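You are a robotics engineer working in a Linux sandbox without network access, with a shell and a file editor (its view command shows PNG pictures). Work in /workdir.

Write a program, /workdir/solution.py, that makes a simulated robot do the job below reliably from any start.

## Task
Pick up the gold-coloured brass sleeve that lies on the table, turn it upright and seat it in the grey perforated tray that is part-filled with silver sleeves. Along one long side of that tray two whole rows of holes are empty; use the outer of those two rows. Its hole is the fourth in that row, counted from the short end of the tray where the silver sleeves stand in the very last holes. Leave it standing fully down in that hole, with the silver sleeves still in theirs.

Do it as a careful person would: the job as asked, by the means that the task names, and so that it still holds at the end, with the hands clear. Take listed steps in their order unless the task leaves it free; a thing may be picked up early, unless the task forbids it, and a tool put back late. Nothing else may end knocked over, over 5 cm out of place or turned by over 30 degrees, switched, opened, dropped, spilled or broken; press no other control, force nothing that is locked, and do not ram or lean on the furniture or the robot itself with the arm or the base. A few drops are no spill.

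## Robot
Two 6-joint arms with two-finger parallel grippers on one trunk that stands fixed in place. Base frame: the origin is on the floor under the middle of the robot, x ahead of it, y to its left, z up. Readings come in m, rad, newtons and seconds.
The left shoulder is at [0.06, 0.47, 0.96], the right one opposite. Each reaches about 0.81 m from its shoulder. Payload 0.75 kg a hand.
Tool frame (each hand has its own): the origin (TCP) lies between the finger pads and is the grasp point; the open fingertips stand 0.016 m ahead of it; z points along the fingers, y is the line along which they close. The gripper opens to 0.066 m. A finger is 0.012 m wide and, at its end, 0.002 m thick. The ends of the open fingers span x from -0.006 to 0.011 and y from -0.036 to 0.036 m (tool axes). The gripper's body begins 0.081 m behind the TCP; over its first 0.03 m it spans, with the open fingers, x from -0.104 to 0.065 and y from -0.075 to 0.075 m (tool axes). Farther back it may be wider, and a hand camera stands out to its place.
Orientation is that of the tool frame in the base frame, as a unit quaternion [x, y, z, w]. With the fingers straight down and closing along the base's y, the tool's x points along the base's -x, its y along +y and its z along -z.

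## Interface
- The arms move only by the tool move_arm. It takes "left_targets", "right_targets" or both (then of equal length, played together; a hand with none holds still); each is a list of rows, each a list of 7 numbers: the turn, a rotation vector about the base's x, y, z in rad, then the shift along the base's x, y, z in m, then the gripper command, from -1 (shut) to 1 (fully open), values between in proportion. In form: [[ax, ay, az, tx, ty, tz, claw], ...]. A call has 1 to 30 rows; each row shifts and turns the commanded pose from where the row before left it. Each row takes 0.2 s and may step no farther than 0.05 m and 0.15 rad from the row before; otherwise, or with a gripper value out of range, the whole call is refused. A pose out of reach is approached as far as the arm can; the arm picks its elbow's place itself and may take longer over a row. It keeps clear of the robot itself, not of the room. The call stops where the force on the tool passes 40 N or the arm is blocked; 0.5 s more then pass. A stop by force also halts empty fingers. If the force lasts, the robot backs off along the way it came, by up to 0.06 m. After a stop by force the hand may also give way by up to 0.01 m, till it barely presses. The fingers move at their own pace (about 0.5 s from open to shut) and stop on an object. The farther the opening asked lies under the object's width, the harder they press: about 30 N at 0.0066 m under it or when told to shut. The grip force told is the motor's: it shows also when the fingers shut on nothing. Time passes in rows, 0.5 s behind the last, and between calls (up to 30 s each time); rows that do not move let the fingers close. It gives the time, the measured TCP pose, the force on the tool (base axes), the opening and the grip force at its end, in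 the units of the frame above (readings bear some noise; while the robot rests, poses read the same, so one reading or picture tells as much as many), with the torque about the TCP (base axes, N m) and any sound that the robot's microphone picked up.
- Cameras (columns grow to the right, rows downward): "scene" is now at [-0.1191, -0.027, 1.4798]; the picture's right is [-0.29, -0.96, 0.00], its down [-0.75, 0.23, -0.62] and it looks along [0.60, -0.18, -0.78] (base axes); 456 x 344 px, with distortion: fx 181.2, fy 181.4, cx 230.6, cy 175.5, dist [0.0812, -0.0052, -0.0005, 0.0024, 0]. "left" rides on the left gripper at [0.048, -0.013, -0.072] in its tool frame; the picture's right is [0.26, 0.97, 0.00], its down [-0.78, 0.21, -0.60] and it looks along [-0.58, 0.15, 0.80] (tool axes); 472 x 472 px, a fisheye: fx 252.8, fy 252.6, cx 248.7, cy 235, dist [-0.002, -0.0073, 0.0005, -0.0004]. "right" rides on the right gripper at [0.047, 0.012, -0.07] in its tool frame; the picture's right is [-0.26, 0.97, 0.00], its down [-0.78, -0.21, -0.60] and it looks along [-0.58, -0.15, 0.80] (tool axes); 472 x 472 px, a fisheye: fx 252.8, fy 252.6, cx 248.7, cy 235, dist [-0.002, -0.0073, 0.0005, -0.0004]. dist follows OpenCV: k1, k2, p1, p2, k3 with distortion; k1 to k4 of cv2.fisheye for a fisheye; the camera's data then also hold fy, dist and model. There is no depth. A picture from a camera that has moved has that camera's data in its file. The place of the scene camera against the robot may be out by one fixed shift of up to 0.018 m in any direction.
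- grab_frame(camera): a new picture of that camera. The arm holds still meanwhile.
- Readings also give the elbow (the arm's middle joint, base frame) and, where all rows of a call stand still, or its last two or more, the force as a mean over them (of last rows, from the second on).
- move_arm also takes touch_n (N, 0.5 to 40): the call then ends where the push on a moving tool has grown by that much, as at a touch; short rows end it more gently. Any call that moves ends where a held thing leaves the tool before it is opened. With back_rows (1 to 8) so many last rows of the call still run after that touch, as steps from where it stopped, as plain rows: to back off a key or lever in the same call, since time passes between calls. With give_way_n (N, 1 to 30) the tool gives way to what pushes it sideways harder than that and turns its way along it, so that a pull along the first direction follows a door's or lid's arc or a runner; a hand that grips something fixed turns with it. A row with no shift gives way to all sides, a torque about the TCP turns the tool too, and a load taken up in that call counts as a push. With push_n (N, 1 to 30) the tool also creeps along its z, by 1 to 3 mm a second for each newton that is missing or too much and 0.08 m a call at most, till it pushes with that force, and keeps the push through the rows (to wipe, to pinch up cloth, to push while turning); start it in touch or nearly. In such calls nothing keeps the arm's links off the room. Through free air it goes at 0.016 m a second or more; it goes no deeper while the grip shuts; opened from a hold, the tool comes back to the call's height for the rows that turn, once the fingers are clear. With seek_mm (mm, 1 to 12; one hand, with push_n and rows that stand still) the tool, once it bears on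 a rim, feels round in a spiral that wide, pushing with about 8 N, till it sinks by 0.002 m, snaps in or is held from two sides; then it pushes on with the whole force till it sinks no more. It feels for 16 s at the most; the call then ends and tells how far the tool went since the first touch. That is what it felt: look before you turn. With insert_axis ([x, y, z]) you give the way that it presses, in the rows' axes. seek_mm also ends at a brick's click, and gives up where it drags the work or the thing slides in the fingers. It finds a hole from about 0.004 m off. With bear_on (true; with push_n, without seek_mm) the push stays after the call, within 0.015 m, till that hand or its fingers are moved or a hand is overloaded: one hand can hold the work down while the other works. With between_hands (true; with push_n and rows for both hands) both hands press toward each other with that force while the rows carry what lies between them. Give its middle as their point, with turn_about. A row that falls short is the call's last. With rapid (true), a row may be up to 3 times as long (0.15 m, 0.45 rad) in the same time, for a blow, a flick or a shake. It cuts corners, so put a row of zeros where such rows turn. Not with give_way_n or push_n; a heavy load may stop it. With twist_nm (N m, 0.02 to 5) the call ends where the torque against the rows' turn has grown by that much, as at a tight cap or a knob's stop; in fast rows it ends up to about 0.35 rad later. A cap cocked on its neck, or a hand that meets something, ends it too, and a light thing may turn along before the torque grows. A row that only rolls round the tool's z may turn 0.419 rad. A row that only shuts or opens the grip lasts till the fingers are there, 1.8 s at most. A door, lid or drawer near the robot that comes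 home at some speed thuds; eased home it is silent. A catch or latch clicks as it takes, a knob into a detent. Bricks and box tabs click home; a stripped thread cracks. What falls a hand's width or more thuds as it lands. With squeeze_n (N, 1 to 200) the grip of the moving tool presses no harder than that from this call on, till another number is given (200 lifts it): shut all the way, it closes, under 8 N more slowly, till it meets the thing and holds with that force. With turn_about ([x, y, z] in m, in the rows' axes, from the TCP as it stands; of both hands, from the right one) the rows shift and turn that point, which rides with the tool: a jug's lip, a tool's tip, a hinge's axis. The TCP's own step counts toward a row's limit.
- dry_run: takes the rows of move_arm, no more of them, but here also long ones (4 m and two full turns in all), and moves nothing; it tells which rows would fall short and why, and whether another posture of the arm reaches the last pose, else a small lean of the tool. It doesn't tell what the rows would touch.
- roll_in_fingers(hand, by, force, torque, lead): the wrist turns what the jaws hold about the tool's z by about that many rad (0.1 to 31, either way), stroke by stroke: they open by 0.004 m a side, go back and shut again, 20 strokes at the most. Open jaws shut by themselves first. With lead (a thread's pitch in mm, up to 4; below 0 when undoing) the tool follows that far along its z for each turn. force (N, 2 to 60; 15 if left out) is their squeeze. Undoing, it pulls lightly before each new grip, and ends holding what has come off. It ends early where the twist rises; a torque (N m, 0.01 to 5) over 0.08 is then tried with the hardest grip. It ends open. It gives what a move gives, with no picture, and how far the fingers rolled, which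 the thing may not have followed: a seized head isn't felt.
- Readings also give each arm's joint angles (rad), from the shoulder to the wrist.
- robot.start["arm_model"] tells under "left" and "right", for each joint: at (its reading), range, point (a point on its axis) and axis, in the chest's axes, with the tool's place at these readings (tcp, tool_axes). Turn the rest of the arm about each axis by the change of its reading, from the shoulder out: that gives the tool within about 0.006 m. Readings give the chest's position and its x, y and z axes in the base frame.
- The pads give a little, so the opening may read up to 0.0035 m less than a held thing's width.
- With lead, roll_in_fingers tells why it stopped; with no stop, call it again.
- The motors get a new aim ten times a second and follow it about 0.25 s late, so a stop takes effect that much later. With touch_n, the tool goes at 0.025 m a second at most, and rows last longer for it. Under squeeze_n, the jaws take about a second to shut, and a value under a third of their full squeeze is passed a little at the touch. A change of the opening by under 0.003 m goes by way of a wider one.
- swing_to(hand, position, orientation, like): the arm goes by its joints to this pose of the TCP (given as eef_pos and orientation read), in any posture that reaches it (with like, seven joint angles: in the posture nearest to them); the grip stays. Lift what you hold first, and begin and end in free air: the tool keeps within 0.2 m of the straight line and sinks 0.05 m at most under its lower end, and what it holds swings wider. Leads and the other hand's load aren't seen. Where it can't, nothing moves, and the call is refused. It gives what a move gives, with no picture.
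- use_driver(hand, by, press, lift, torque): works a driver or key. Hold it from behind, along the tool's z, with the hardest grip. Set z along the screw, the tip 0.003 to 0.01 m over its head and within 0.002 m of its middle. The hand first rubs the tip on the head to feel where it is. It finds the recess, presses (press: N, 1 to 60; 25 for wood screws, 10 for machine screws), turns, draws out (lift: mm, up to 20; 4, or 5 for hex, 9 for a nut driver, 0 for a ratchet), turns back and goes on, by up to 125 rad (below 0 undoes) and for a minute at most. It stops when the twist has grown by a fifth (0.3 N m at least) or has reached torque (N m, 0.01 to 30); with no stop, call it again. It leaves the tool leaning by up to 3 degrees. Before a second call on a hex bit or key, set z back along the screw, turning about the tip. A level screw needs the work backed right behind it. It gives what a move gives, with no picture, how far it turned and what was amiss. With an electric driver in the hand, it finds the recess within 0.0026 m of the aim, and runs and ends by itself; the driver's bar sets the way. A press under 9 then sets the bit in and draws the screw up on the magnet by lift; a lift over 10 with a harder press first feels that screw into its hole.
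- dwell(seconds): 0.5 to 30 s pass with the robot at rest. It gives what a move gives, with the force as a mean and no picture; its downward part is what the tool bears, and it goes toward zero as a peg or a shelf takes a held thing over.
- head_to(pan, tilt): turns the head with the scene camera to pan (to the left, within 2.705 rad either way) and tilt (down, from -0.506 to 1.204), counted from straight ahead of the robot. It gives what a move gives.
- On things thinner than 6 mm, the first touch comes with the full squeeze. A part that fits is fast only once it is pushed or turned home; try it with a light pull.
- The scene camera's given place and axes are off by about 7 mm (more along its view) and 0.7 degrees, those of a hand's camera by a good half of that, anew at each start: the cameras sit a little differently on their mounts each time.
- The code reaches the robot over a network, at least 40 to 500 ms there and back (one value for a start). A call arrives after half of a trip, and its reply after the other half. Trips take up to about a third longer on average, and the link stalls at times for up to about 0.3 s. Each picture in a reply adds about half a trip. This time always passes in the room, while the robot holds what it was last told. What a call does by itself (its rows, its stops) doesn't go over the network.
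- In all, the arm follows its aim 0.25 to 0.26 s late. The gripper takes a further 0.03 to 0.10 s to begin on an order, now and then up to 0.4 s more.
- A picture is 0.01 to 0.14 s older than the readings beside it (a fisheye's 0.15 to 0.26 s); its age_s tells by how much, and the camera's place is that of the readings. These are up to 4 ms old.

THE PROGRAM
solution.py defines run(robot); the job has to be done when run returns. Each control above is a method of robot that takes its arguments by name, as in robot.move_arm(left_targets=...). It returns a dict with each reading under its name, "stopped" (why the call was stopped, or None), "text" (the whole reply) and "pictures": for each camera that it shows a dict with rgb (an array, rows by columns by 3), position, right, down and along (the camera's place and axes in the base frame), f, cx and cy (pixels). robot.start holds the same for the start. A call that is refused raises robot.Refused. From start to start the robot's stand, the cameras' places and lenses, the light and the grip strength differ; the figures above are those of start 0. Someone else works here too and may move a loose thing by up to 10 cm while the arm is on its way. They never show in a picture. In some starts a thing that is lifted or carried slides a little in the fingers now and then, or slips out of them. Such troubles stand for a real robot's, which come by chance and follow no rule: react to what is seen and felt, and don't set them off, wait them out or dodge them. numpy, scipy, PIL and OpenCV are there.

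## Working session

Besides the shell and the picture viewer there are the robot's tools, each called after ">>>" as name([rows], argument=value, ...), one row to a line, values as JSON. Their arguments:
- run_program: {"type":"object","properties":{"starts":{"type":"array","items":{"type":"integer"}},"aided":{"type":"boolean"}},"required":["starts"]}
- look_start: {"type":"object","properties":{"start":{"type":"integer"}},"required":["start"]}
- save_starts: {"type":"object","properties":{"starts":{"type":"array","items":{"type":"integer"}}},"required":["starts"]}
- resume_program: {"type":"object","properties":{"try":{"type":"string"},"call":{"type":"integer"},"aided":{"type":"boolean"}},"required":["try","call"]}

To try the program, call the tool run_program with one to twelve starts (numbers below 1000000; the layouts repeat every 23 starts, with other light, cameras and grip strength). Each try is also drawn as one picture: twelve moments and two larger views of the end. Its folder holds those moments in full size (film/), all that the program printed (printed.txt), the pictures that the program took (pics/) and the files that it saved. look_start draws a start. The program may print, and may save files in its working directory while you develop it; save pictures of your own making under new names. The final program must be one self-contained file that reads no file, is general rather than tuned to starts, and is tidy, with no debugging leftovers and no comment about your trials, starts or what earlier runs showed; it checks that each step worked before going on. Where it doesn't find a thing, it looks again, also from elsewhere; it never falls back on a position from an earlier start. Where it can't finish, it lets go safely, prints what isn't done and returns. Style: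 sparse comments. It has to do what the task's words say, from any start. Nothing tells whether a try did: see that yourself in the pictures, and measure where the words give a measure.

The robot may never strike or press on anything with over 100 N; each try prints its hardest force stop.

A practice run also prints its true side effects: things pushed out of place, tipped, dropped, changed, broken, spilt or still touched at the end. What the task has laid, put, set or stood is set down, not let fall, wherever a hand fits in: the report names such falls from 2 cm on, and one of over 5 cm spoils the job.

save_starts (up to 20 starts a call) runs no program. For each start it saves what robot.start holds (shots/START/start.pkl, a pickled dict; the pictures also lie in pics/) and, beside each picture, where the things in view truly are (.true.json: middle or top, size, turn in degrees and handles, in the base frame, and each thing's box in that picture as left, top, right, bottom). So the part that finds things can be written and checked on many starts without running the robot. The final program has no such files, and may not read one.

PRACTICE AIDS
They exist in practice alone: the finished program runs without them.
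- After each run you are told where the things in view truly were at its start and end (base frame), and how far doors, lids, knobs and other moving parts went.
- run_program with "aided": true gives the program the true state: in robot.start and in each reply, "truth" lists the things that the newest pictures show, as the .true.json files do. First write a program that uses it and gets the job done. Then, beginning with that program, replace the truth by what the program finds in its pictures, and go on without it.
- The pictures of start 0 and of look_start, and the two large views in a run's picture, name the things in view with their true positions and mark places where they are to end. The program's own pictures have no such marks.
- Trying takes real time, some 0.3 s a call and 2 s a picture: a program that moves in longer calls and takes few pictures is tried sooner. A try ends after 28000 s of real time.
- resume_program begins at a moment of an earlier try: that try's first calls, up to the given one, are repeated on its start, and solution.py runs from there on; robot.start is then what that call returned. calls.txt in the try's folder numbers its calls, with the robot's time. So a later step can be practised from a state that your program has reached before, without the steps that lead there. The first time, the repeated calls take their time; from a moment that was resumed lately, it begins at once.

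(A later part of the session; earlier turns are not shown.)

View /workdir/viz/a.png

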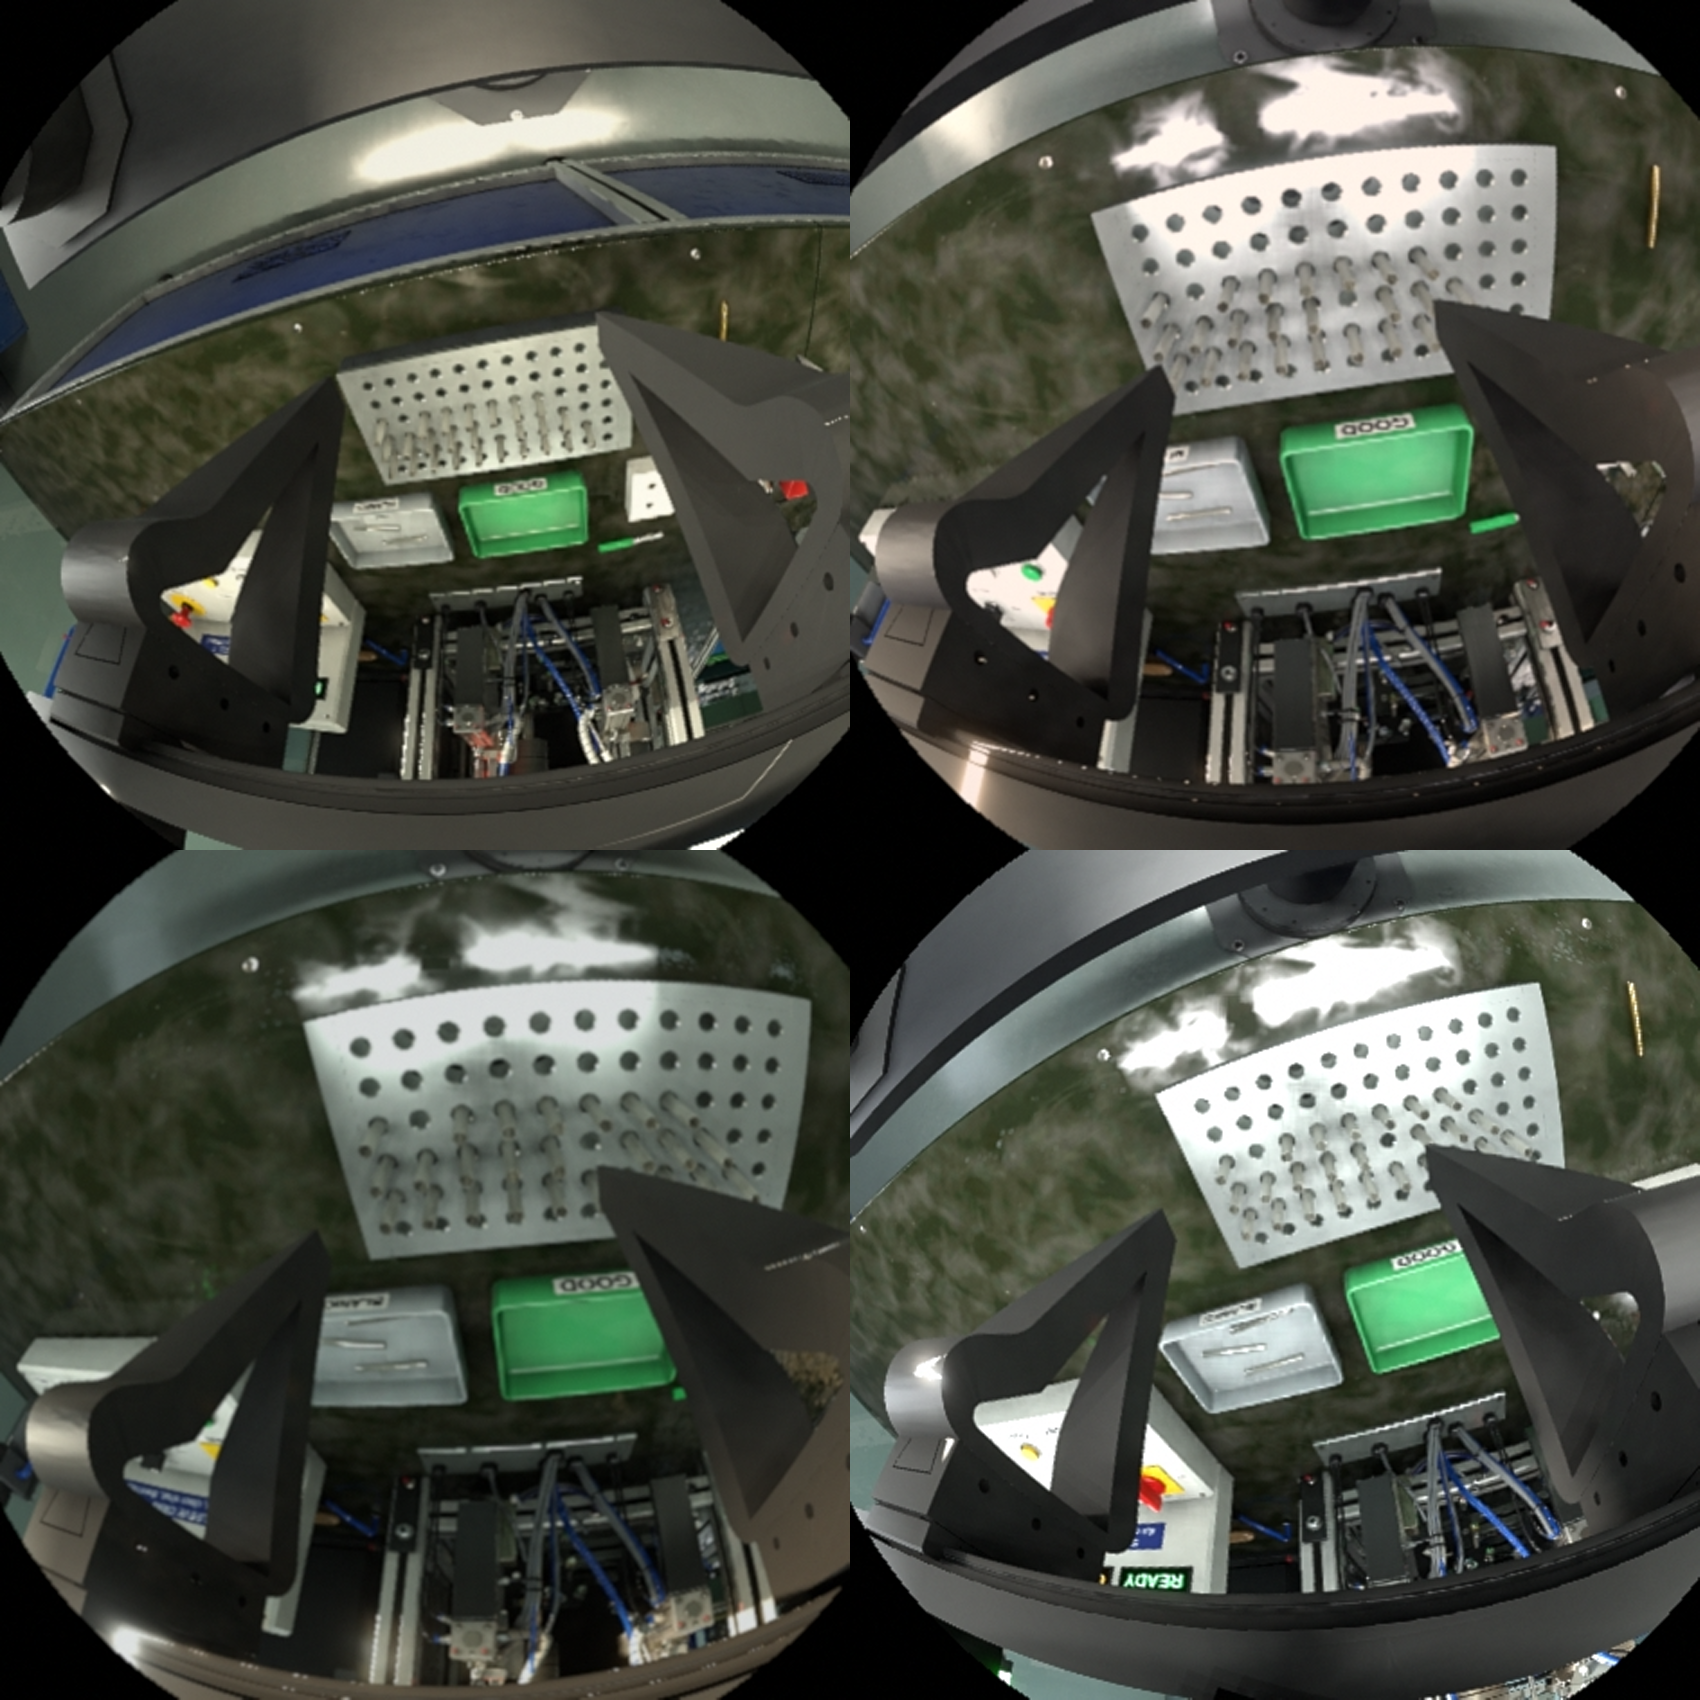

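View /workdir/viz/b.png

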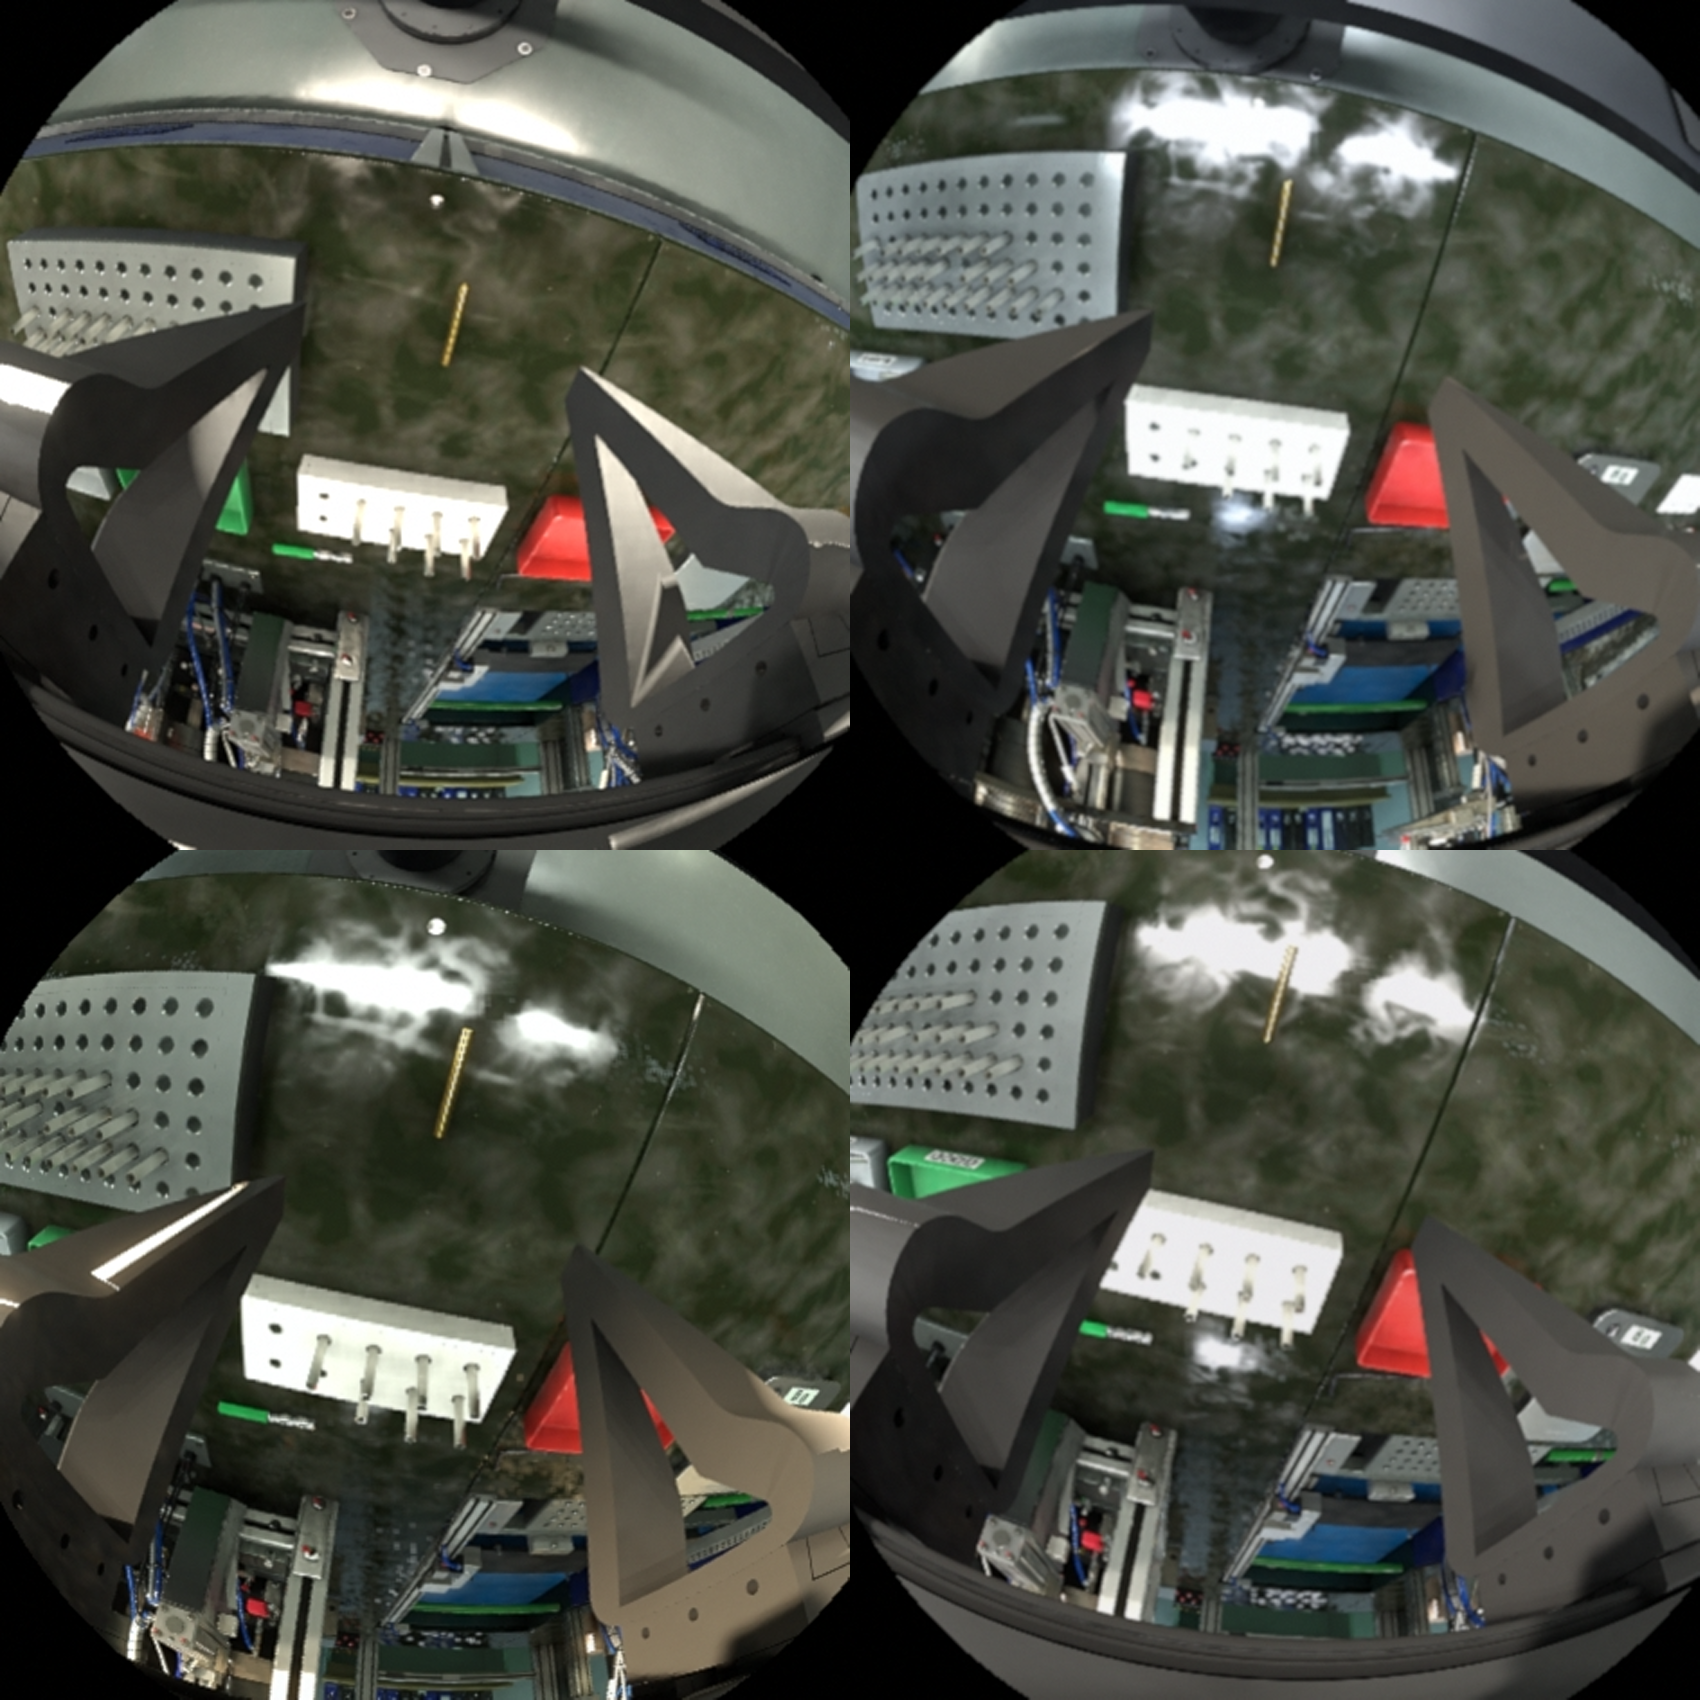

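```bash
cd /workdir; mkdir -p dev; cat > dev/base.py <<'E'
import numpy as np, cv2, pickle, time
from scipy.spatial.transform import Rotation as Rot

def unit(v):
    v=np.asarray(v,float); return v/np.linalg.norm(v)
def rot(v): return Rot.from_rotvec(v).as_matrix()
def rotvec(R): return Rot.from_matrix(R).as_rotvec()
def tool_axes(heading, tilt, camera_up):
    h=np.array([np.cos(heading),np.sin(heading),0.]); up=np.array([0,0,1.])
    z=np.sin(tilt)*h-np.cos(tilt)*up
    x=np.cos(tilt)*h+np.sin(tilt)*up
    if not camera_up: x=-x
    return np.column_stack([x,np.cross(z,x),z])
class Kin:
    def __init__(s,start,side):
        m=start['arm_model'][side]; k=[0,1,3,4,5,6]
        C=np.array(start['chest axes']).T; c=np.array(start['chest position'])
        s.at=np.array(m['at'])[k]; s.range=np.array(m['range'])[k]
        s.point=np.array(m['point'])[k]@C.T+c; s.axis=np.array([unit(a) for a in np.array(m['axis'])[k]])@C.T
        s.tcp=C@np.array(m['tcp'])+c; s.R=Rot.from_matrix(C@np.array(m['tool_axes']).T).as_matrix()
    def fk(s,q,jac=False):
        R=np.eye(3); t=np.zeros(3); P=[];A=[]
        for p,a,d in zip(s.point,s.axis,q-s.at):
            P.append(R@p+t);A.append(R@a)
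            r=rot(a*d); t=t+R@(p-r@p); R=R@r
        p=R@s.tcp+t
        if jac:
            P=np.array(P);A=np.array(A)
            return p,R@s.R,np.vstack([np.cross(A,p-P).T,A.T]),P
        return p,R@s.R
    def ik(s,p,R,q):
        q=np.array(q,float)
        for i in range(60):
            p0,R0,J,_=s.fk(q,True)
            e=np.r_[p-p0,rotvec(R@R0.T)]
            if np.linalg.norm(e)<1e-5: break
            d=J.T@np.linalg.solve(J@J.T+1e-5*np.eye(6),e)
            q=np.clip(q+d*min(1,0.3/np.abs(d).max()),s.range[:,0],s.range[:,1])
        return q,np.linalg.norm(e)
class Log:
    def __init__(s,robot):
        s.r=robot; s.log=[('start',{},robot.start)]; s.start=robot.start; s.Refused=robot.Refused
    def __getattr__(s,n):
        def f(**k):
            r=getattr(s.r,n)(**k); s.log.append((n,k,r)); return r
        return f
    def save(s): pickle.dump(s.log,open('log.pkl','wb'))
class Arm:
    def __init__(s,robot,side):
        s.robot=robot;s.side=side;s.read(robot.start); s.cp=s.p.copy(); s.cR=s.R.copy(); s.grip=1; s.kin=Kin(robot.start,side)
    def read(s,r):
        s.r=r
        s.p=np.array(r[s.side+'_eef_pos']); s.R=Rot.from_quat(r[s.side+'_orientation']).as_matrix()
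        s.q=np.array(r[s.side+'_joint angles'])[[0,1,3,4,5,6]]
    def step(s,dp,dr=(0,0,0),n=None,still=0,**k):
        dp=np.array(dp,float);dr=np.array(dr,float)
        if n is None: n=int(max(1,np.ceil(np.linalg.norm(dp)/0.025),np.ceil(np.linalg.norm(dr)/0.12)))
        rows=[[*(dr/n),*(dp/n),s.grip]]*n+[[0]*6+[s.grip]]*still
        rows=[[float(x) for x in r] for r in rows]
        for i in range(0,len(rows),30):
            r=s.robot.move_arm(**{s.side+'_targets':rows[i:i+30]},**k)
        s.cp=s.cp+dp; s.cR=rot(dr)@s.cR; s.read(r)
        print(s.side,'t',r['clock'],'p',s.p,'err mm',np.round((s.p-s.cp)*1e3,1),'deg',np.round(np.degrees(rotvec(s.R@s.cR.T)),1),'F',r[s.side+'_force'],'q',s.q,r['stopped'],list(r['pictures']))
        return r
    def go(s,p,R,**k):
        return s.step(np.array(p)-s.cp,rotvec(R@s.cR.T),**k)
def truth(r,name):
    return [t for t in r['truth'] if t['name']==name]
E
cat > /tmp/t.py <<'E'
import sys; sys.path.insert(0,'dev')
from base import *
np.set_printoptions(precision=3,suppress=True)
st=pickle.load(open('shots/0/start.pkl','rb'))
K=Kin(st,'left')
q=K.at
print(K.fk(q))
for p,R in [([0.42,0.099,0.95],tool_axes(np.pi/2,0,True)),([0.42,0.099,0.95],tool_axes(np.pi/2,0,False)),]:
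    print(K.ik(np.array(p),R,q))
for sg in (1,-1):
  q=K.at
  for a in np.linspace(0,np.pi,7):
    q,e=K.ik(np.array([0.42,0.099,0.95]),rot([0,0,sg*a])@tool_axes(0,0,False),q); print(sg,a,q,e)
  print('pick',K.ik(np.array([0.42,0.099,0.8]),tool_axes(0,np.radians(32),True),q))
for h in (-62,-50,-40,-30):
  for t in (58,63):
    print(h,t,K.ik(np.array([0.415,-0.194,0.835])-0.013*tool_axes(np.radians(h),np.radians(t),False)[:,2],tool_axes(np.radians(h),np.radians(t),False),np.array([1,0.8,0.8,0,0.5,0])))
E
python3 /tmp/t.py
```

```text
(array([0.345, 0.077, 1.004]), array([[-1.   ,  0.002, -0.008],
       [ 0.002,  1.   ,  0.011],
       [ 0.008,  0.011, -1.   ]]))
(array([ 0.8  ,  0.598,  1.056, -0.001,  1.489, -0.771]), np.float64(3.311483503453454e-07))
(array([0.8  , 0.597, 1.057, 0.   , 1.487, 2.37 ]), np.float64(6.328960308317449e-07))
1 0.0 [0.8   0.598 1.056 0.001 1.488 0.799] 5.557461383562587e-07
1 0.5235987755982988 [0.8   0.597 1.057 0.001 1.488 1.323] 9.955874939966779e-10
1 1.0471975511965976 [0.8   0.597 1.057 0.001 1.487 1.847] 2.493782708628367e-09
1 1.5707963267948966 [0.8   0.597 1.057 0.    1.487 2.37 ] 3.723330661758862e-09
1 2.0943951023931953 [0.8   0.597 1.057 0.    1.487 2.894] 4.019862403199002e-09
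1 2.617993877991494 [ 0.8    0.597  1.057 -0.     1.487  3.054] 0.36338150647181594
1 3.141592653589793 [ 0.801  0.597  1.057 -0.001  1.487  3.054] 0.8870751879634196
pick (array([ 0.97 ,  0.629,  1.664, -0.785,  0.668,  3.054]), np.float64(1.643255339820908))
-1 0.0 [0.8   0.598 1.056 0.001 1.488 0.799] 5.557461383562587e-07
-1 0.5235987755982988 [0.8   0.598 1.056 0.    1.489 0.276] 3.028921689509278e-09
-1 1.0471975511965976 [ 0.8    0.598  1.056 -0.     1.489 -0.248] 3.468403412655153e-09
-1 1.5707963267948966 [ 0.8    0.598  1.056 -0.001  1.489 -0.771] 3.013482621411196e-09
-1 2.0943951023931953 [ 0.801  0.598  1.056 -0.001  1.488 -1.295] 1.81944920730849e-09
-1 2.617993877991494 [ 0.801  0.598  1.056 -0.001  1.488 -1.818] 8.25121854799304e-10
-1 3.141592653589793 [ 0.801  0.597  1.057 -0.001  1.487 -2.342] 2.014673400264149e-09
pick (array([ 0.97 ,  0.629,  1.664, -0.785,  0.667, -1.586]), np.float64(3.671177643690164e-08))
-62 58 (array([ 1.079,  1.067,  0.861,  0.014,  0.202, -0.016]), np.float64(6.137343784328667e-07))
-62 63 (array([ 1.079,  1.056,  0.942,  0.067,  0.045, -0.069]), np.float64(1.25570028401782e-07))
-50 58 (array([ 1.144,  1.093,  0.808, -0.764,  0.334,  0.881]), np.float64(9.50744882561682e-06))
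-50 63 (array([ 1.148,  1.08 ,  0.892, -1.239,  0.259,  1.355]), np.float64(1.960529648687087e-06))
-40 58 (array([ 1.194,  1.165,  0.662, -0.893,  0.544,  1.095]), np.float64(9.448444354523198e-08))
-40 63 (array([ 1.201,  1.145,  0.759, -1.185,  0.482,  1.385]), np.float64(4.5672948677072264e-08))
-30 58 (array([ 1.237,  1.222,  0.308, -0.854,  0.822,  1.093]), np.float64(0.053988656455747165))
-30 63 (array([ 1.247,  1.222,  0.481, -1.074,  0.735,  1.321]), np.float64(0.07341320623651193))
```

```bash
cd /workdir; cat > dev/e1.py <<'E'
def run(robot):
    np.set_printoptions(precision=4,suppress=True,linewidth=200)
    robot=Log(robot)
    try:
        L=Arm(robot,'left');R=Arm(robot,'right')
        b=np.array(truth(robot.start,'brass sleeve')[0]['centre']); h=np.array(truth(robot.start,'front row tray hole')[0]['top'])
        r=L.step([0,0,0],n=2); print(r['text']); print(r.keys())
        L.step([0,0,0],n=2)
        L.go([b[0]-0.02,b[1],0.96],rot([0,0,-1.5])@tool_axes(0,0,False))
        L.go([b[0]-0.02,b[1],0.92],tool_axes(0,np.radians(30),True))
        L.step([0,0,0],n=2)
        r=robot.grab_frame(camera='left'); print(r['text']); print(r.keys())
        L.step([0,0,-0.06],still=2)
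        robot.grab_frame(camera='left')
        for d in ([1,0,0],[-1,0,0],[0,1,0],[0,-1,0],[0,0,1],[0,0,-1]):
            for i in range(5):
                L.step(np.array(d)*0.002)
        robot.grab_frame(camera='left')
        R.go([h[0]+0.0,h[1],0.93],tool_axes(0,0,False),still=2)
        robot.grab_frame(camera='right')
        R.go([h[0]+0.02,h[1]-0.08,0.90],tool_axes(np.pi/2,np.radians(10),False),still=2)
        robot.grab_frame(camera='right')
    finally:
        robot.save()
E
cat dev/base.py dev/e1.py > solution.py
```

```text
(no output)
```

>>> run_program(starts=[0], aided=true)

```text
start 0: the program ran to its end; ended at 42 s after 43 calls; force stops 0; side effects: none; picture: runs/004_start0/film.png
truly, at the start (base frame, m): brass sleeve middle [0.438, 0.099, 0.784], turned -90.0 degrees; front row tray hole top [0.415, -0.194, 0.782], turned -90.0 degrees; metal sleeve middle [0.481, -0.084, 0.814], turned 94.0 degrees; metal sleeve middle [0.503, -0.061, 0.814], turned -82.0 degrees; metal sleeve middle [0.459, -0.106, 0.814], turned -67.0 degrees; metal sleeve middle [0.503, -0.084, 0.814], turned -59.0 degrees; metal sleeve middle [0.481, -0.106, 0.814], turned 117.0 degrees; metal sleeve middle [0.459, -0.128, 0.814], turned -44.0 degrees; metal sleeve middle [0.481, -0.128, 0.814], turned 140.0 degrees; metal sleeve middle [0.459, -0.15, 0.814], turned -21.0 degrees; part-filled sleeve tray middle [0.47, -0.15, 0.796], turned -90.0 degrees; metal sleeve middle [0.459, -0.172, 0.814], turned 2.0 degrees; metal sleeve middle [0.503, -0.15, 0.814], turned 10.0 degrees; metal sleeve middle [0.622, 0.054, 0.818], turned 30.0 degrees; metal sleeve middle [0.622, 0.09, 0.818], turned -10.0 degrees; metal sleeve middle [0.481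, -0.172, 0.814], turned 163.0 degrees
truly, at the end (base frame, m): brass sleeve middle [0.438, 0.099, 0.784], turned -90.0 degrees; front row tray hole top [0.415, -0.194, 0.782], turned -90.0 degrees; metal sleeve middle [0.459, -0.261, 0.814], turned 71.0 degrees; metal sleeve middle [0.481, -0.261, 0.814], turned -105.0 degrees; metal sleeve middle [0.481, -0.239, 0.814], turned -128.0 degrees; metal sleeve middle [0.459, -0.216, 0.814], turned 48.0 degrees; metal sleeve middle [0.503, -0.261, 0.814], turned 125.0 degrees; metal sleeve middle [0.481, -0.216, 0.814], turned -151.0 degrees; metal sleeve middle [0.503, -0.239, 0.814], turned 102.0 degrees; metal sleeve middle [0.459, -0.194, 0.814], turned 25.0 degrees; metal sleeve middle [0.503, -0.216, 0.814], turned 79.0 degrees; metal sleeve middle [0.481, -0.194, 0.814], turned -174.0 degrees; metal sleeve middle [0.459, -0.172, 0.814], turned 2.0 degrees; metal sleeve middle [0.503, -0.194, 0.814], turned 56.0 degrees; metal sleeve middle [0.481, -0.172, 0.814], turned 163.0 degrees; metal sleeve middle [0.503, -0.172, 0.814], turned 33.0 degrees
2   1.639 -0.588  0.819 -1.824] None []
left t 25.0 p [0.4143 0.1123 0.848 ] err mm [ -3.7   7.3 -12. ] deg [2.9 2.3 0.4] F [-2.0, 4.8, -5.7] q [ 0.951  0.52   1.639 -0.588  0.819 -1.824] None []
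left t 25.8 p [0.415  0.1098 0.8504] err mm [-3.   6.8 -9.6] deg [2.5 2.1 0.4] F [-2.8, 7.3, -5.3] q [ 0.953  0.52   1.63  -0.588  0.822 -1.824] None []
left t 26.6 p [0.4155 0.108  0.8527] err mm [-2.5  7.  -7.3] deg [2.4 1.9 0.4] F [-5.7, 9.1, -3.2] q [ 0.956  0.52   1.621 -0.588  0.826 -1.824] None []
left t 27.4 p [0.4153 0.1058 0.8545] err mm [-2.7  6.8 -5.5] deg [2.3 1.8 0.4] F [-5.7, 10.0, -2.2] q [ 0.958  0.52   1.614 -0.586  0.831 -1.824] None []
left t 28.2 p [0.4154 0.1049 0.8566] err mm [-2.6  5.9 -5.4] deg [2.1 1.9 0.6] F [-6.2, 9.4, -2.8] q [ 0.96   0.52   1.607 -0.583  0.838 -1.824] None []
left t 28.9 p [0.4151 0.105  0.8567] err mm [-2.9  6.  -7.3] deg [2.2 2.  0.5] F [-5.1, 7.8, -4.6] q [ 0.96   0.52   1.607 -0.579  0.841 -1.829] None []
left t 29.7 p [0.4151 0.1051 0.8569] err mm [-2.9  6.1 -9.1] deg [2.4 2.  0.5] F [-4.1, 4.9, -5.3] q [ 0.96   0.52   1.606 -0.579  0.843 -1.831] None []
left t 30.5 p [0.4147 0.1053 0.8569] err mm [ -3.3   6.3 -11.1] deg [2.6 2.1 0.6] F [-2.9, 4.7, -6.6] q [ 0.96   0.518  1.606 -0.576  0.848 -1.834] None []
left t 31.3 p [0.4146 0.1055 0.8574] err mm [ -3.4   6.5 -12.6] deg [2.7 2.3 0.4] F [-3.7, 5.3, -6.2] q [ 0.96   0.518  1.604 -0.574  0.852 -1.84 ] None []
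left t 32.1 p [0.4152 0.1053 0.8581] err mm [-2.8  6.3 -9.9] deg [2.7 2.2 0.5] F [0.1, 0.6, -3.9] q [ 0.96   0.518  1.6   -0.572  0.853 -1.84 ] None []
left t 32.9 p [0.4152 0.105  0.8584] err mm [-2.8  6.  -7.6] deg [2.6 2.2 0.6] F [-3.4, 3.0, -3.1] q [ 0.96   0.518  1.6   -0.572  0.853 -1.84 ] None []
left t 33.7 p [0.4156 0.1042 0.8588] err mm [-2.4  5.2 -5.2] deg [2.5 2.  0.5] F [-2.7, 4.9, -1.9] q [ 0.96   0.518  1.6   -0.574  0.85  -1.836] None []
left t 34.5 p [0.4162 0.1037 0.8591] err mm [-1.8  4.7 -2.9] deg [2.2 1.9 0.5] F [0.7, 0.5, 0.7] q [ 0.96   0.518  1.6   -0.578  0.846 -1.833] None []
left t 35.2 p [0.4165 0.1025 0.8593] err mm [-1.5  3.5 -0.7] deg [1.9 1.6 0.5] F [0.7, -0.8, 1.4] q [ 0.96   0.518  1.6   -0.579  0.841 -1.829] None []
right t 38.4 p [ 0.4115 -0.1953  0.9338] err mm [-3.5 -1.3  3.8] deg [ 0.3 -0.1 -0.1] F [0.9, 1.1, 5.8] q [0.661 0.349 1.52  0.005 1.269 0.66 ] None []
right t 42.3 p [ 0.4323 -0.2766  0.8946] err mm [-2.7 -2.6 -5.4] deg [-0.4  2.6 -0. ] F [14.6, 7.3, -1.3] q [ 0.398  0.304  1.742  0.195  1.08  -1.262] None []
```

```bash
cd /workdir; ls runs/004_start0 runs/004_start0/pics; cut -c1-190 runs/004_start0/printed.txt | head -70
```

```text
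runs/004_start0:
calls.txt
film
film.png
log.pkl
pics
printed.txt
solution.py

runs/004_start0/pics:
000_left.json
000_left.png
000_right.json
000_right.png
000_scene.json
000_scene.png
007_left.json
007_left.png
010_left.json
010_left.png
045_left.json
045_left.png
047_right.json
047_right.png
050_right.json
050_right.png
left t 1.0 p [0.3454 0.0772 1.0037] err mm [-0.3 -0.2  0. ] deg [0.  0.1 0. ] F [-3.0, 2.8, -2.8] q [0.942 0.468 1.098 0.003 1.592 0.939] None []
clock: 1.0
left_eef_pos: [0.3454, 0.0772, 1.0037]
left_orientation: [0.001, 1.0, 0.005, -0.005]
left_force: [-3.0, 2.8, -2.8]
left_mean force: [0.17, -1.09, 0.06]
left_torque: [-0.08, -0.16, 0.04]
left_opening: 0.0662
left_grasp_force: 0.1
left_joint angles: [0.942, 0.468, 0.0, 1.098, 0.003, 1.592, 0.939]
left_elbow: [0.1696, 0.3172, 1.1992]
right_eef_pos: [0.2619, -0.1254, 1.0895]
right_orientation: [-0.001, 1.0, -0.005, -0.002]
right_force: [1.6, 1.1, 1.4]
right_mean force: [1.24, 1.06, 1.5]
right_torque: [-0.02, 0.1, 0.03]
right_opening: 0.0659
right_grasp_force: 0.1
right_joint angles: [1.042, 0.152, 0.0, 1.279, -0.002, 1.721, 1.04]
right_elbow: [0.1117, -0.3789, 1.2483]
left joints allow a turn about the tool's z of: [3.84, -2.094]
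chest position: [-0.0001, -0.0001, 0.9601]
chest axes: [[1.0, 0.0, 0.0], [0.0, 1.0, 0.0], [0.0, 0.0, 1.0]]
head pan, tilt: [-0.298, 0.897]
dict_keys(['stopped', 'text', 'clock', 'left_eef_pos', 'left_orientation', 'left_force', 'left_mean force', 'left_torque', 'left_opening', 'left_grasp_force', 'left_joint angles', 'left_elbo
left t 2.0 p [0.3454 0.0772 1.0038] err mm [-0.3 -0.2  0.1] deg [-0.1  0.1  0. ] F [-2.5, 2.4, -1.8] q [0.942 0.468 1.096 0.003 1.592 0.939] None []
left t 5.2 p [0.4141 0.1004 0.963 ] err mm [-3.9  1.4  3. ] deg [0.  1.7 0.1] F [-18.4, 17.3, -4.8] q [ 0.799  0.59   1.026  0.021  1.546 -0.7  ] None []
left t 8.8 p [0.4176 0.1016 0.9063] err mm [ -0.4   2.6 -13.7] deg [2.8 2.6 1.1] F [12.9, -17.5, -2.8] q [ 0.96   0.463  1.515 -0.511  0.984 -1.927] None []
left t 9.7 p [0.4175 0.1018 0.9063] err mm [ -0.5   2.8 -13.7] deg [2.8 2.5 1. ] F [12.2, -17.6, -2.6] q [ 0.96   0.461  1.518 -0.513  0.981 -1.929] None []
taken
dict_keys(['stopped', 'text', 'taken', 'truth', 'pictures'])
left t 11.4 p [0.4187 0.0997 0.8679] err mm [0.7 0.7 7.9] deg [1.1 1.  0.4] F [2.3, -3.3, 6.2] q [ 0.96   0.506  1.592 -0.579  0.841 -1.831] None []
left t 12.3 p [0.4185 0.1001 0.8656] err mm [-1.5  1.1  5.6] deg [1.2 1.2 0.4] F [-4.7, 6.1, 2.9] q [ 0.96   0.51   1.593 -0.579  0.841 -1.831] None []
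left t 13.1 p [0.4195 0.1014 0.8637] err mm [-2.5  2.4  3.7] deg [1.5 1.3 0.5] F [-9.3, 10.4, 2.1] q [ 0.956  0.513  1.592 -0.579  0.841 -1.834] None []
left t 13.9 p [0.4204 0.102  0.8639] err mm [-3.6  3.   3.9] deg [1.4 1.3 0.4] F [-9.4, 12.0, 2.4] q [ 0.955  0.515  1.592 -0.579  0.841 -1.836] None []
left t 14.7 p [0.4219 0.1034 0.8634] err mm [-4.1  4.4  3.4] deg [1.5 1.4 0.4] F [-11.6, 14.4, 3.3] q [ 0.949  0.515  1.59  -0.578  0.841 -1.841] None []
left t 15.5 p [0.4245 0.1029 0.863 ] err mm [-3.5  3.9  3. ] deg [1.5 1.4 0.4] F [-11.5, 13.6, 1.6] q [ 0.946  0.522  1.581 -0.576  0.841 -1.847] None []
left t 16.3 p [0.4247 0.1028 0.8631] err mm [-1.3  3.8  3.1] deg [1.5 1.4 0.4] F [-2.9, 4.3, 2.4] q [ 0.946  0.522  1.58  -0.576  0.841 -1.847] None []
left t 17.1 p [0.4242 0.1022 0.8632] err mm [0.2 3.2 3.2] deg [1.5 1.4 0.5] F [1.7, -1.3, 2.0] q [ 0.948  0.522  1.581 -0.576  0.841 -1.845] None []
left t 17.9 p [0.4219 0.1015 0.8616] err mm [-0.1  2.5  1.6] deg [1.5 1.4 0.5] F [5.6, -6.2, 2.7] q [ 0.953  0.522  1.585 -0.578  0.84  -1.838] None []
left t 18.6 p [0.4204 0.1021 0.8605] err mm [0.4 3.1 0.5] deg [1.6 1.5 0.6] F [4.8, -8.0, 3.1] q [ 0.955  0.522  1.59  -0.578  0.84  -1.836] None []
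left t 19.5 p [0.4179 0.1021 0.8586] err mm [-0.1  3.1 -1.4] deg [1.9 1.6 0.6] F [6.8, -8.7, 1.9] q [ 0.958  0.522  1.595 -0.581  0.84  -1.827] None []
left t 20.3 p [0.4168 0.1037 0.8567] err mm [-1.2  2.7 -3.3] deg [2.  1.8 0.5] F [7.3, -10.3, 0.3] q [ 0.958  0.522  1.602 -0.581  0.838 -1.827] None []
left t 21.1 p [0.4158 0.1052 0.8546] err mm [-2.2  2.2 -5.4] deg [2.3 1.9 0.4] F [7.3, -12.5, -0.6] q [ 0.958  0.522  1.611 -0.583  0.834 -1.827] None []
left t 21.9 p [0.415  0.1077 0.8521] err mm [-3.   2.7 -7.9] deg [2.5 2.1 0.3] F [8.6, -13.8, -1.8] q [ 0.956  0.522  1.62  -0.585  0.829 -1.827] None []
left t 22.7 p [0.4141 0.1101 0.8489] err mm [ -3.9   3.1 -11.1] deg [2.6 2.2 0.3] F [9.0, -15.8, -3.7] q [ 0.955  0.522  1.632 -0.588  0.822 -1.824] None []
left t 23.5 p [0.4139 0.1122 0.8475] err mm [ -4.1   3.2 -12.5] deg [2.9 2.3 0.3] F [11.7, -16.8, -5.0] q [ 0.953  0.52   1.639 -0.588  0.819 -1.824] None []
left t 24.3 p [0.414  0.1127 0.8474] err mm [ -4.    5.7 -12.6] deg [2.9 2.3 0.4] F [4.5, -7.8, -6.1] q [ 0.951  0.52   1.639 -0.588  0.819 -1.824] None []
left t 25.0 p [0.4143 0.1123 0.848 ] err mm [ -3.7   7.3 -12. ] deg [2.9 2.3 0.4] F [-2.0, 4.8, -5.7] q [ 0.951  0.52   1.639 -0.588  0.819 -1.824] None []
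left t 25.8 p [0.415  0.1098 0.8504] err mm [-3.   6.8 -9.6] deg [2.5 2.1 0.4] F [-2.8, 7.3, -5.3] q [ 0.953  0.52   1.63  -0.588  0.822 -1.824] None []
left t 26.6 p [0.4155 0.108  0.8527] err mm [-2.5  7.  -7.3] deg [2.4 1.9 0.4] F [-5.7, 9.1, -3.2] q [ 0.956  0.52   1.621 -0.588  0.826 -1.824] None []
left t 27.4 p [0.4153 0.1058 0.8545] err mm [-2.7  6.8 -5.5] deg [2.3 1.8 0.4] F [-5.7, 10.0, -2.2] q [ 0.958  0.52   1.614 -0.586  0.831 -1.824] None []
left t 28.2 p [0.4154 0.1049 0.8566] err mm [-2.6  5.9 -5.4] deg [2.1 1.9 0.6] F [-6.2, 9.4, -2.8] q [ 0.96   0.52   1.607 -0.583  0.838 -1.824] None []
left t 28.9 p [0.4151 0.105  0.8567] err mm [-2.9  6.  -7.3] deg [2.2 2.  0.5] F [-5.1, 7.8, -4.6] q [ 0.96   0.52   1.607 -0.579  0.841 -1.829] None []
left t 29.7 p [0.4151 0.1051 0.8569] err mm [-2.9  6.1 -9.1] deg [2.4 2.  0.5] F [-4.1, 4.9, -5.3] q [ 0.96   0.52   1.606 -0.579  0.843 -1.831] None []
left t 30.5 p [0.4147 0.1053 0.8569] err mm [ -3.3   6.3 -11.1] deg [2.6 2.1 0.6] F [-2.9, 4.7, -6.6] q [ 0.96   0.518  1.606 -0.576  0.848 -1.834] None []
left t 31.3 p [0.4146 0.1055 0.8574] err mm [ -3.4   6.5 -12.6] deg [2.7 2.3 0.4] F [-3.7, 5.3, -6.2] q [ 0.96   0.518  1.604 -0.574  0.852 -1.84 ] None []
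left t 32.1 p [0.4152 0.1053 0.8581] err mm [-2.8  6.3 -9.9] deg [2.7 2.2 0.5] F [0.1, 0.6, -3.9] q [ 0.96   0.518  1.6   -0.572  0.853 -1.84 ] None []
left t 32.9 p [0.4152 0.105  0.8584] err mm [-2.8  6.  -7.6] deg [2.6 2.2 0.6] F [-3.4, 3.0, -3.1] q [ 0.96   0.518  1.6   -0.572  0.853 -1.84 ] None []
left t 33.7 p [0.4156 0.1042 0.8588] err mm [-2.4  5.2 -5.2] deg [2.5 2.  0.5] F [-2.7, 4.9, -1.9] q [ 0.96   0.518  1.6   -0.574  0.85  -1.836] None []
left t 34.5 p [0.4162 0.1037 0.8591] err mm [-1.8  4.7 -2.9] deg [2.2 1.9 0.5] F [0.7, 0.5, 0.7] q [ 0.96   0.518  1.6   -0.578  0.846 -1.833] None []
left t 35.2 p [0.4165 0.1025 0.8593] err mm [-1.5  3.5 -0.7] deg [1.9 1.6 0.5] F [0.7, -0.8, 1.4] q [ 0.96   0.518  1.6   -0.579  0.841 -1.829] None []
right t 38.4 p [ 0.4115 -0.1953  0.9338] err mm [-3.5 -1.3  3.8] deg [ 0.3 -0.1 -0.1] F [0.9, 1.1, 5.8] q [0.661 0.349 1.52  0.005 1.269 0.66 ] None []
right t 42.3 p [ 0.4323 -0.2766  0.8946] err mm [-2.7 -2.6 -5.4] deg [-0.4  2.6 -0. ] F [14.6, 7.3, -1.3] q [ 0.398  0.304  1.742  0.195  1.08  -1.262] None []
```

View /workdir/runs/004_start0/film.png

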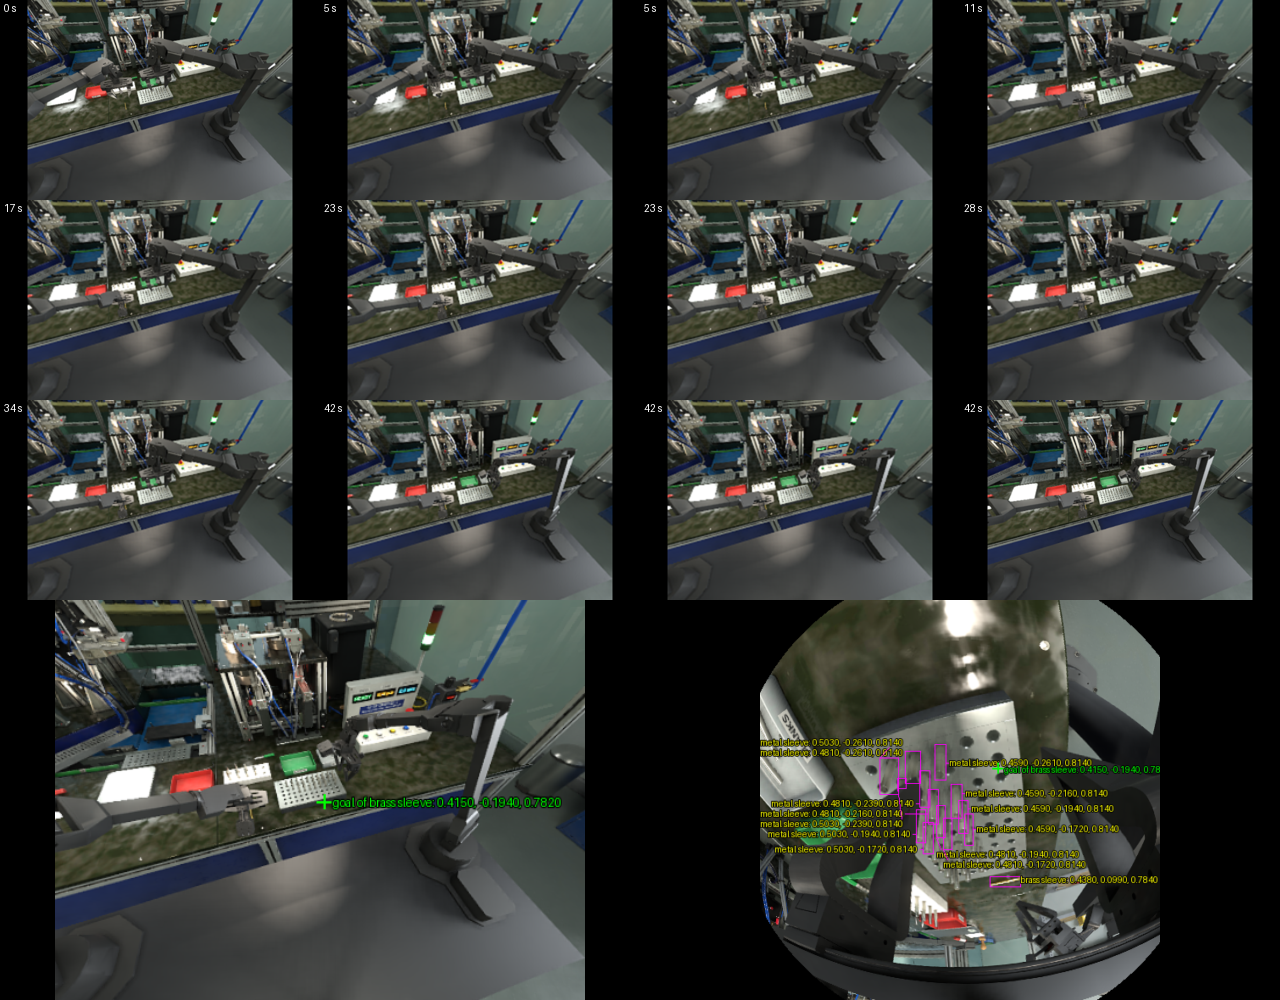

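```bash
cd /workdir; cat > tools/tile.py <<'E'
import sys,cv2,numpy as np
out,scale,cols=sys.argv[1],float(sys.argv[2]),int(sys.argv[3])
ims=[cv2.imread(f) for f in sys.argv[4:]]
ims=[cv2.resize(i,None,fx=scale,fy=scale,interpolation=cv2.INTER_CUBIC if scale>1 else cv2.INTER_AREA) for i in ims]
for i,f in zip(ims,sys.argv[4:]): cv2.putText(i,'/'.join(f.split('/')[-3::2]),(3,14),0,0.45,(0,255,255),1)
H=max(i.shape[0] for i in ims);W=max(i.shape[1] for i in ims)
rows=(len(ims)+cols-1)//cols
o=np.zeros((rows*H,cols*W,3),np.uint8)
for k,i in enumerate(ims): o[k//cols*H:k//cols*H+i.shape[0],k%cols*W:k%cols*W+i.shape[1]]=i
cv2.imwrite(out,o)
E
p=runs/004_start0/pics; python3 tools/tile.py viz/a.png 1.5 2 $p/007_left.png $p/010_left.png $p/047_right.png $p/050_right.png
```

```text
(no output)
```

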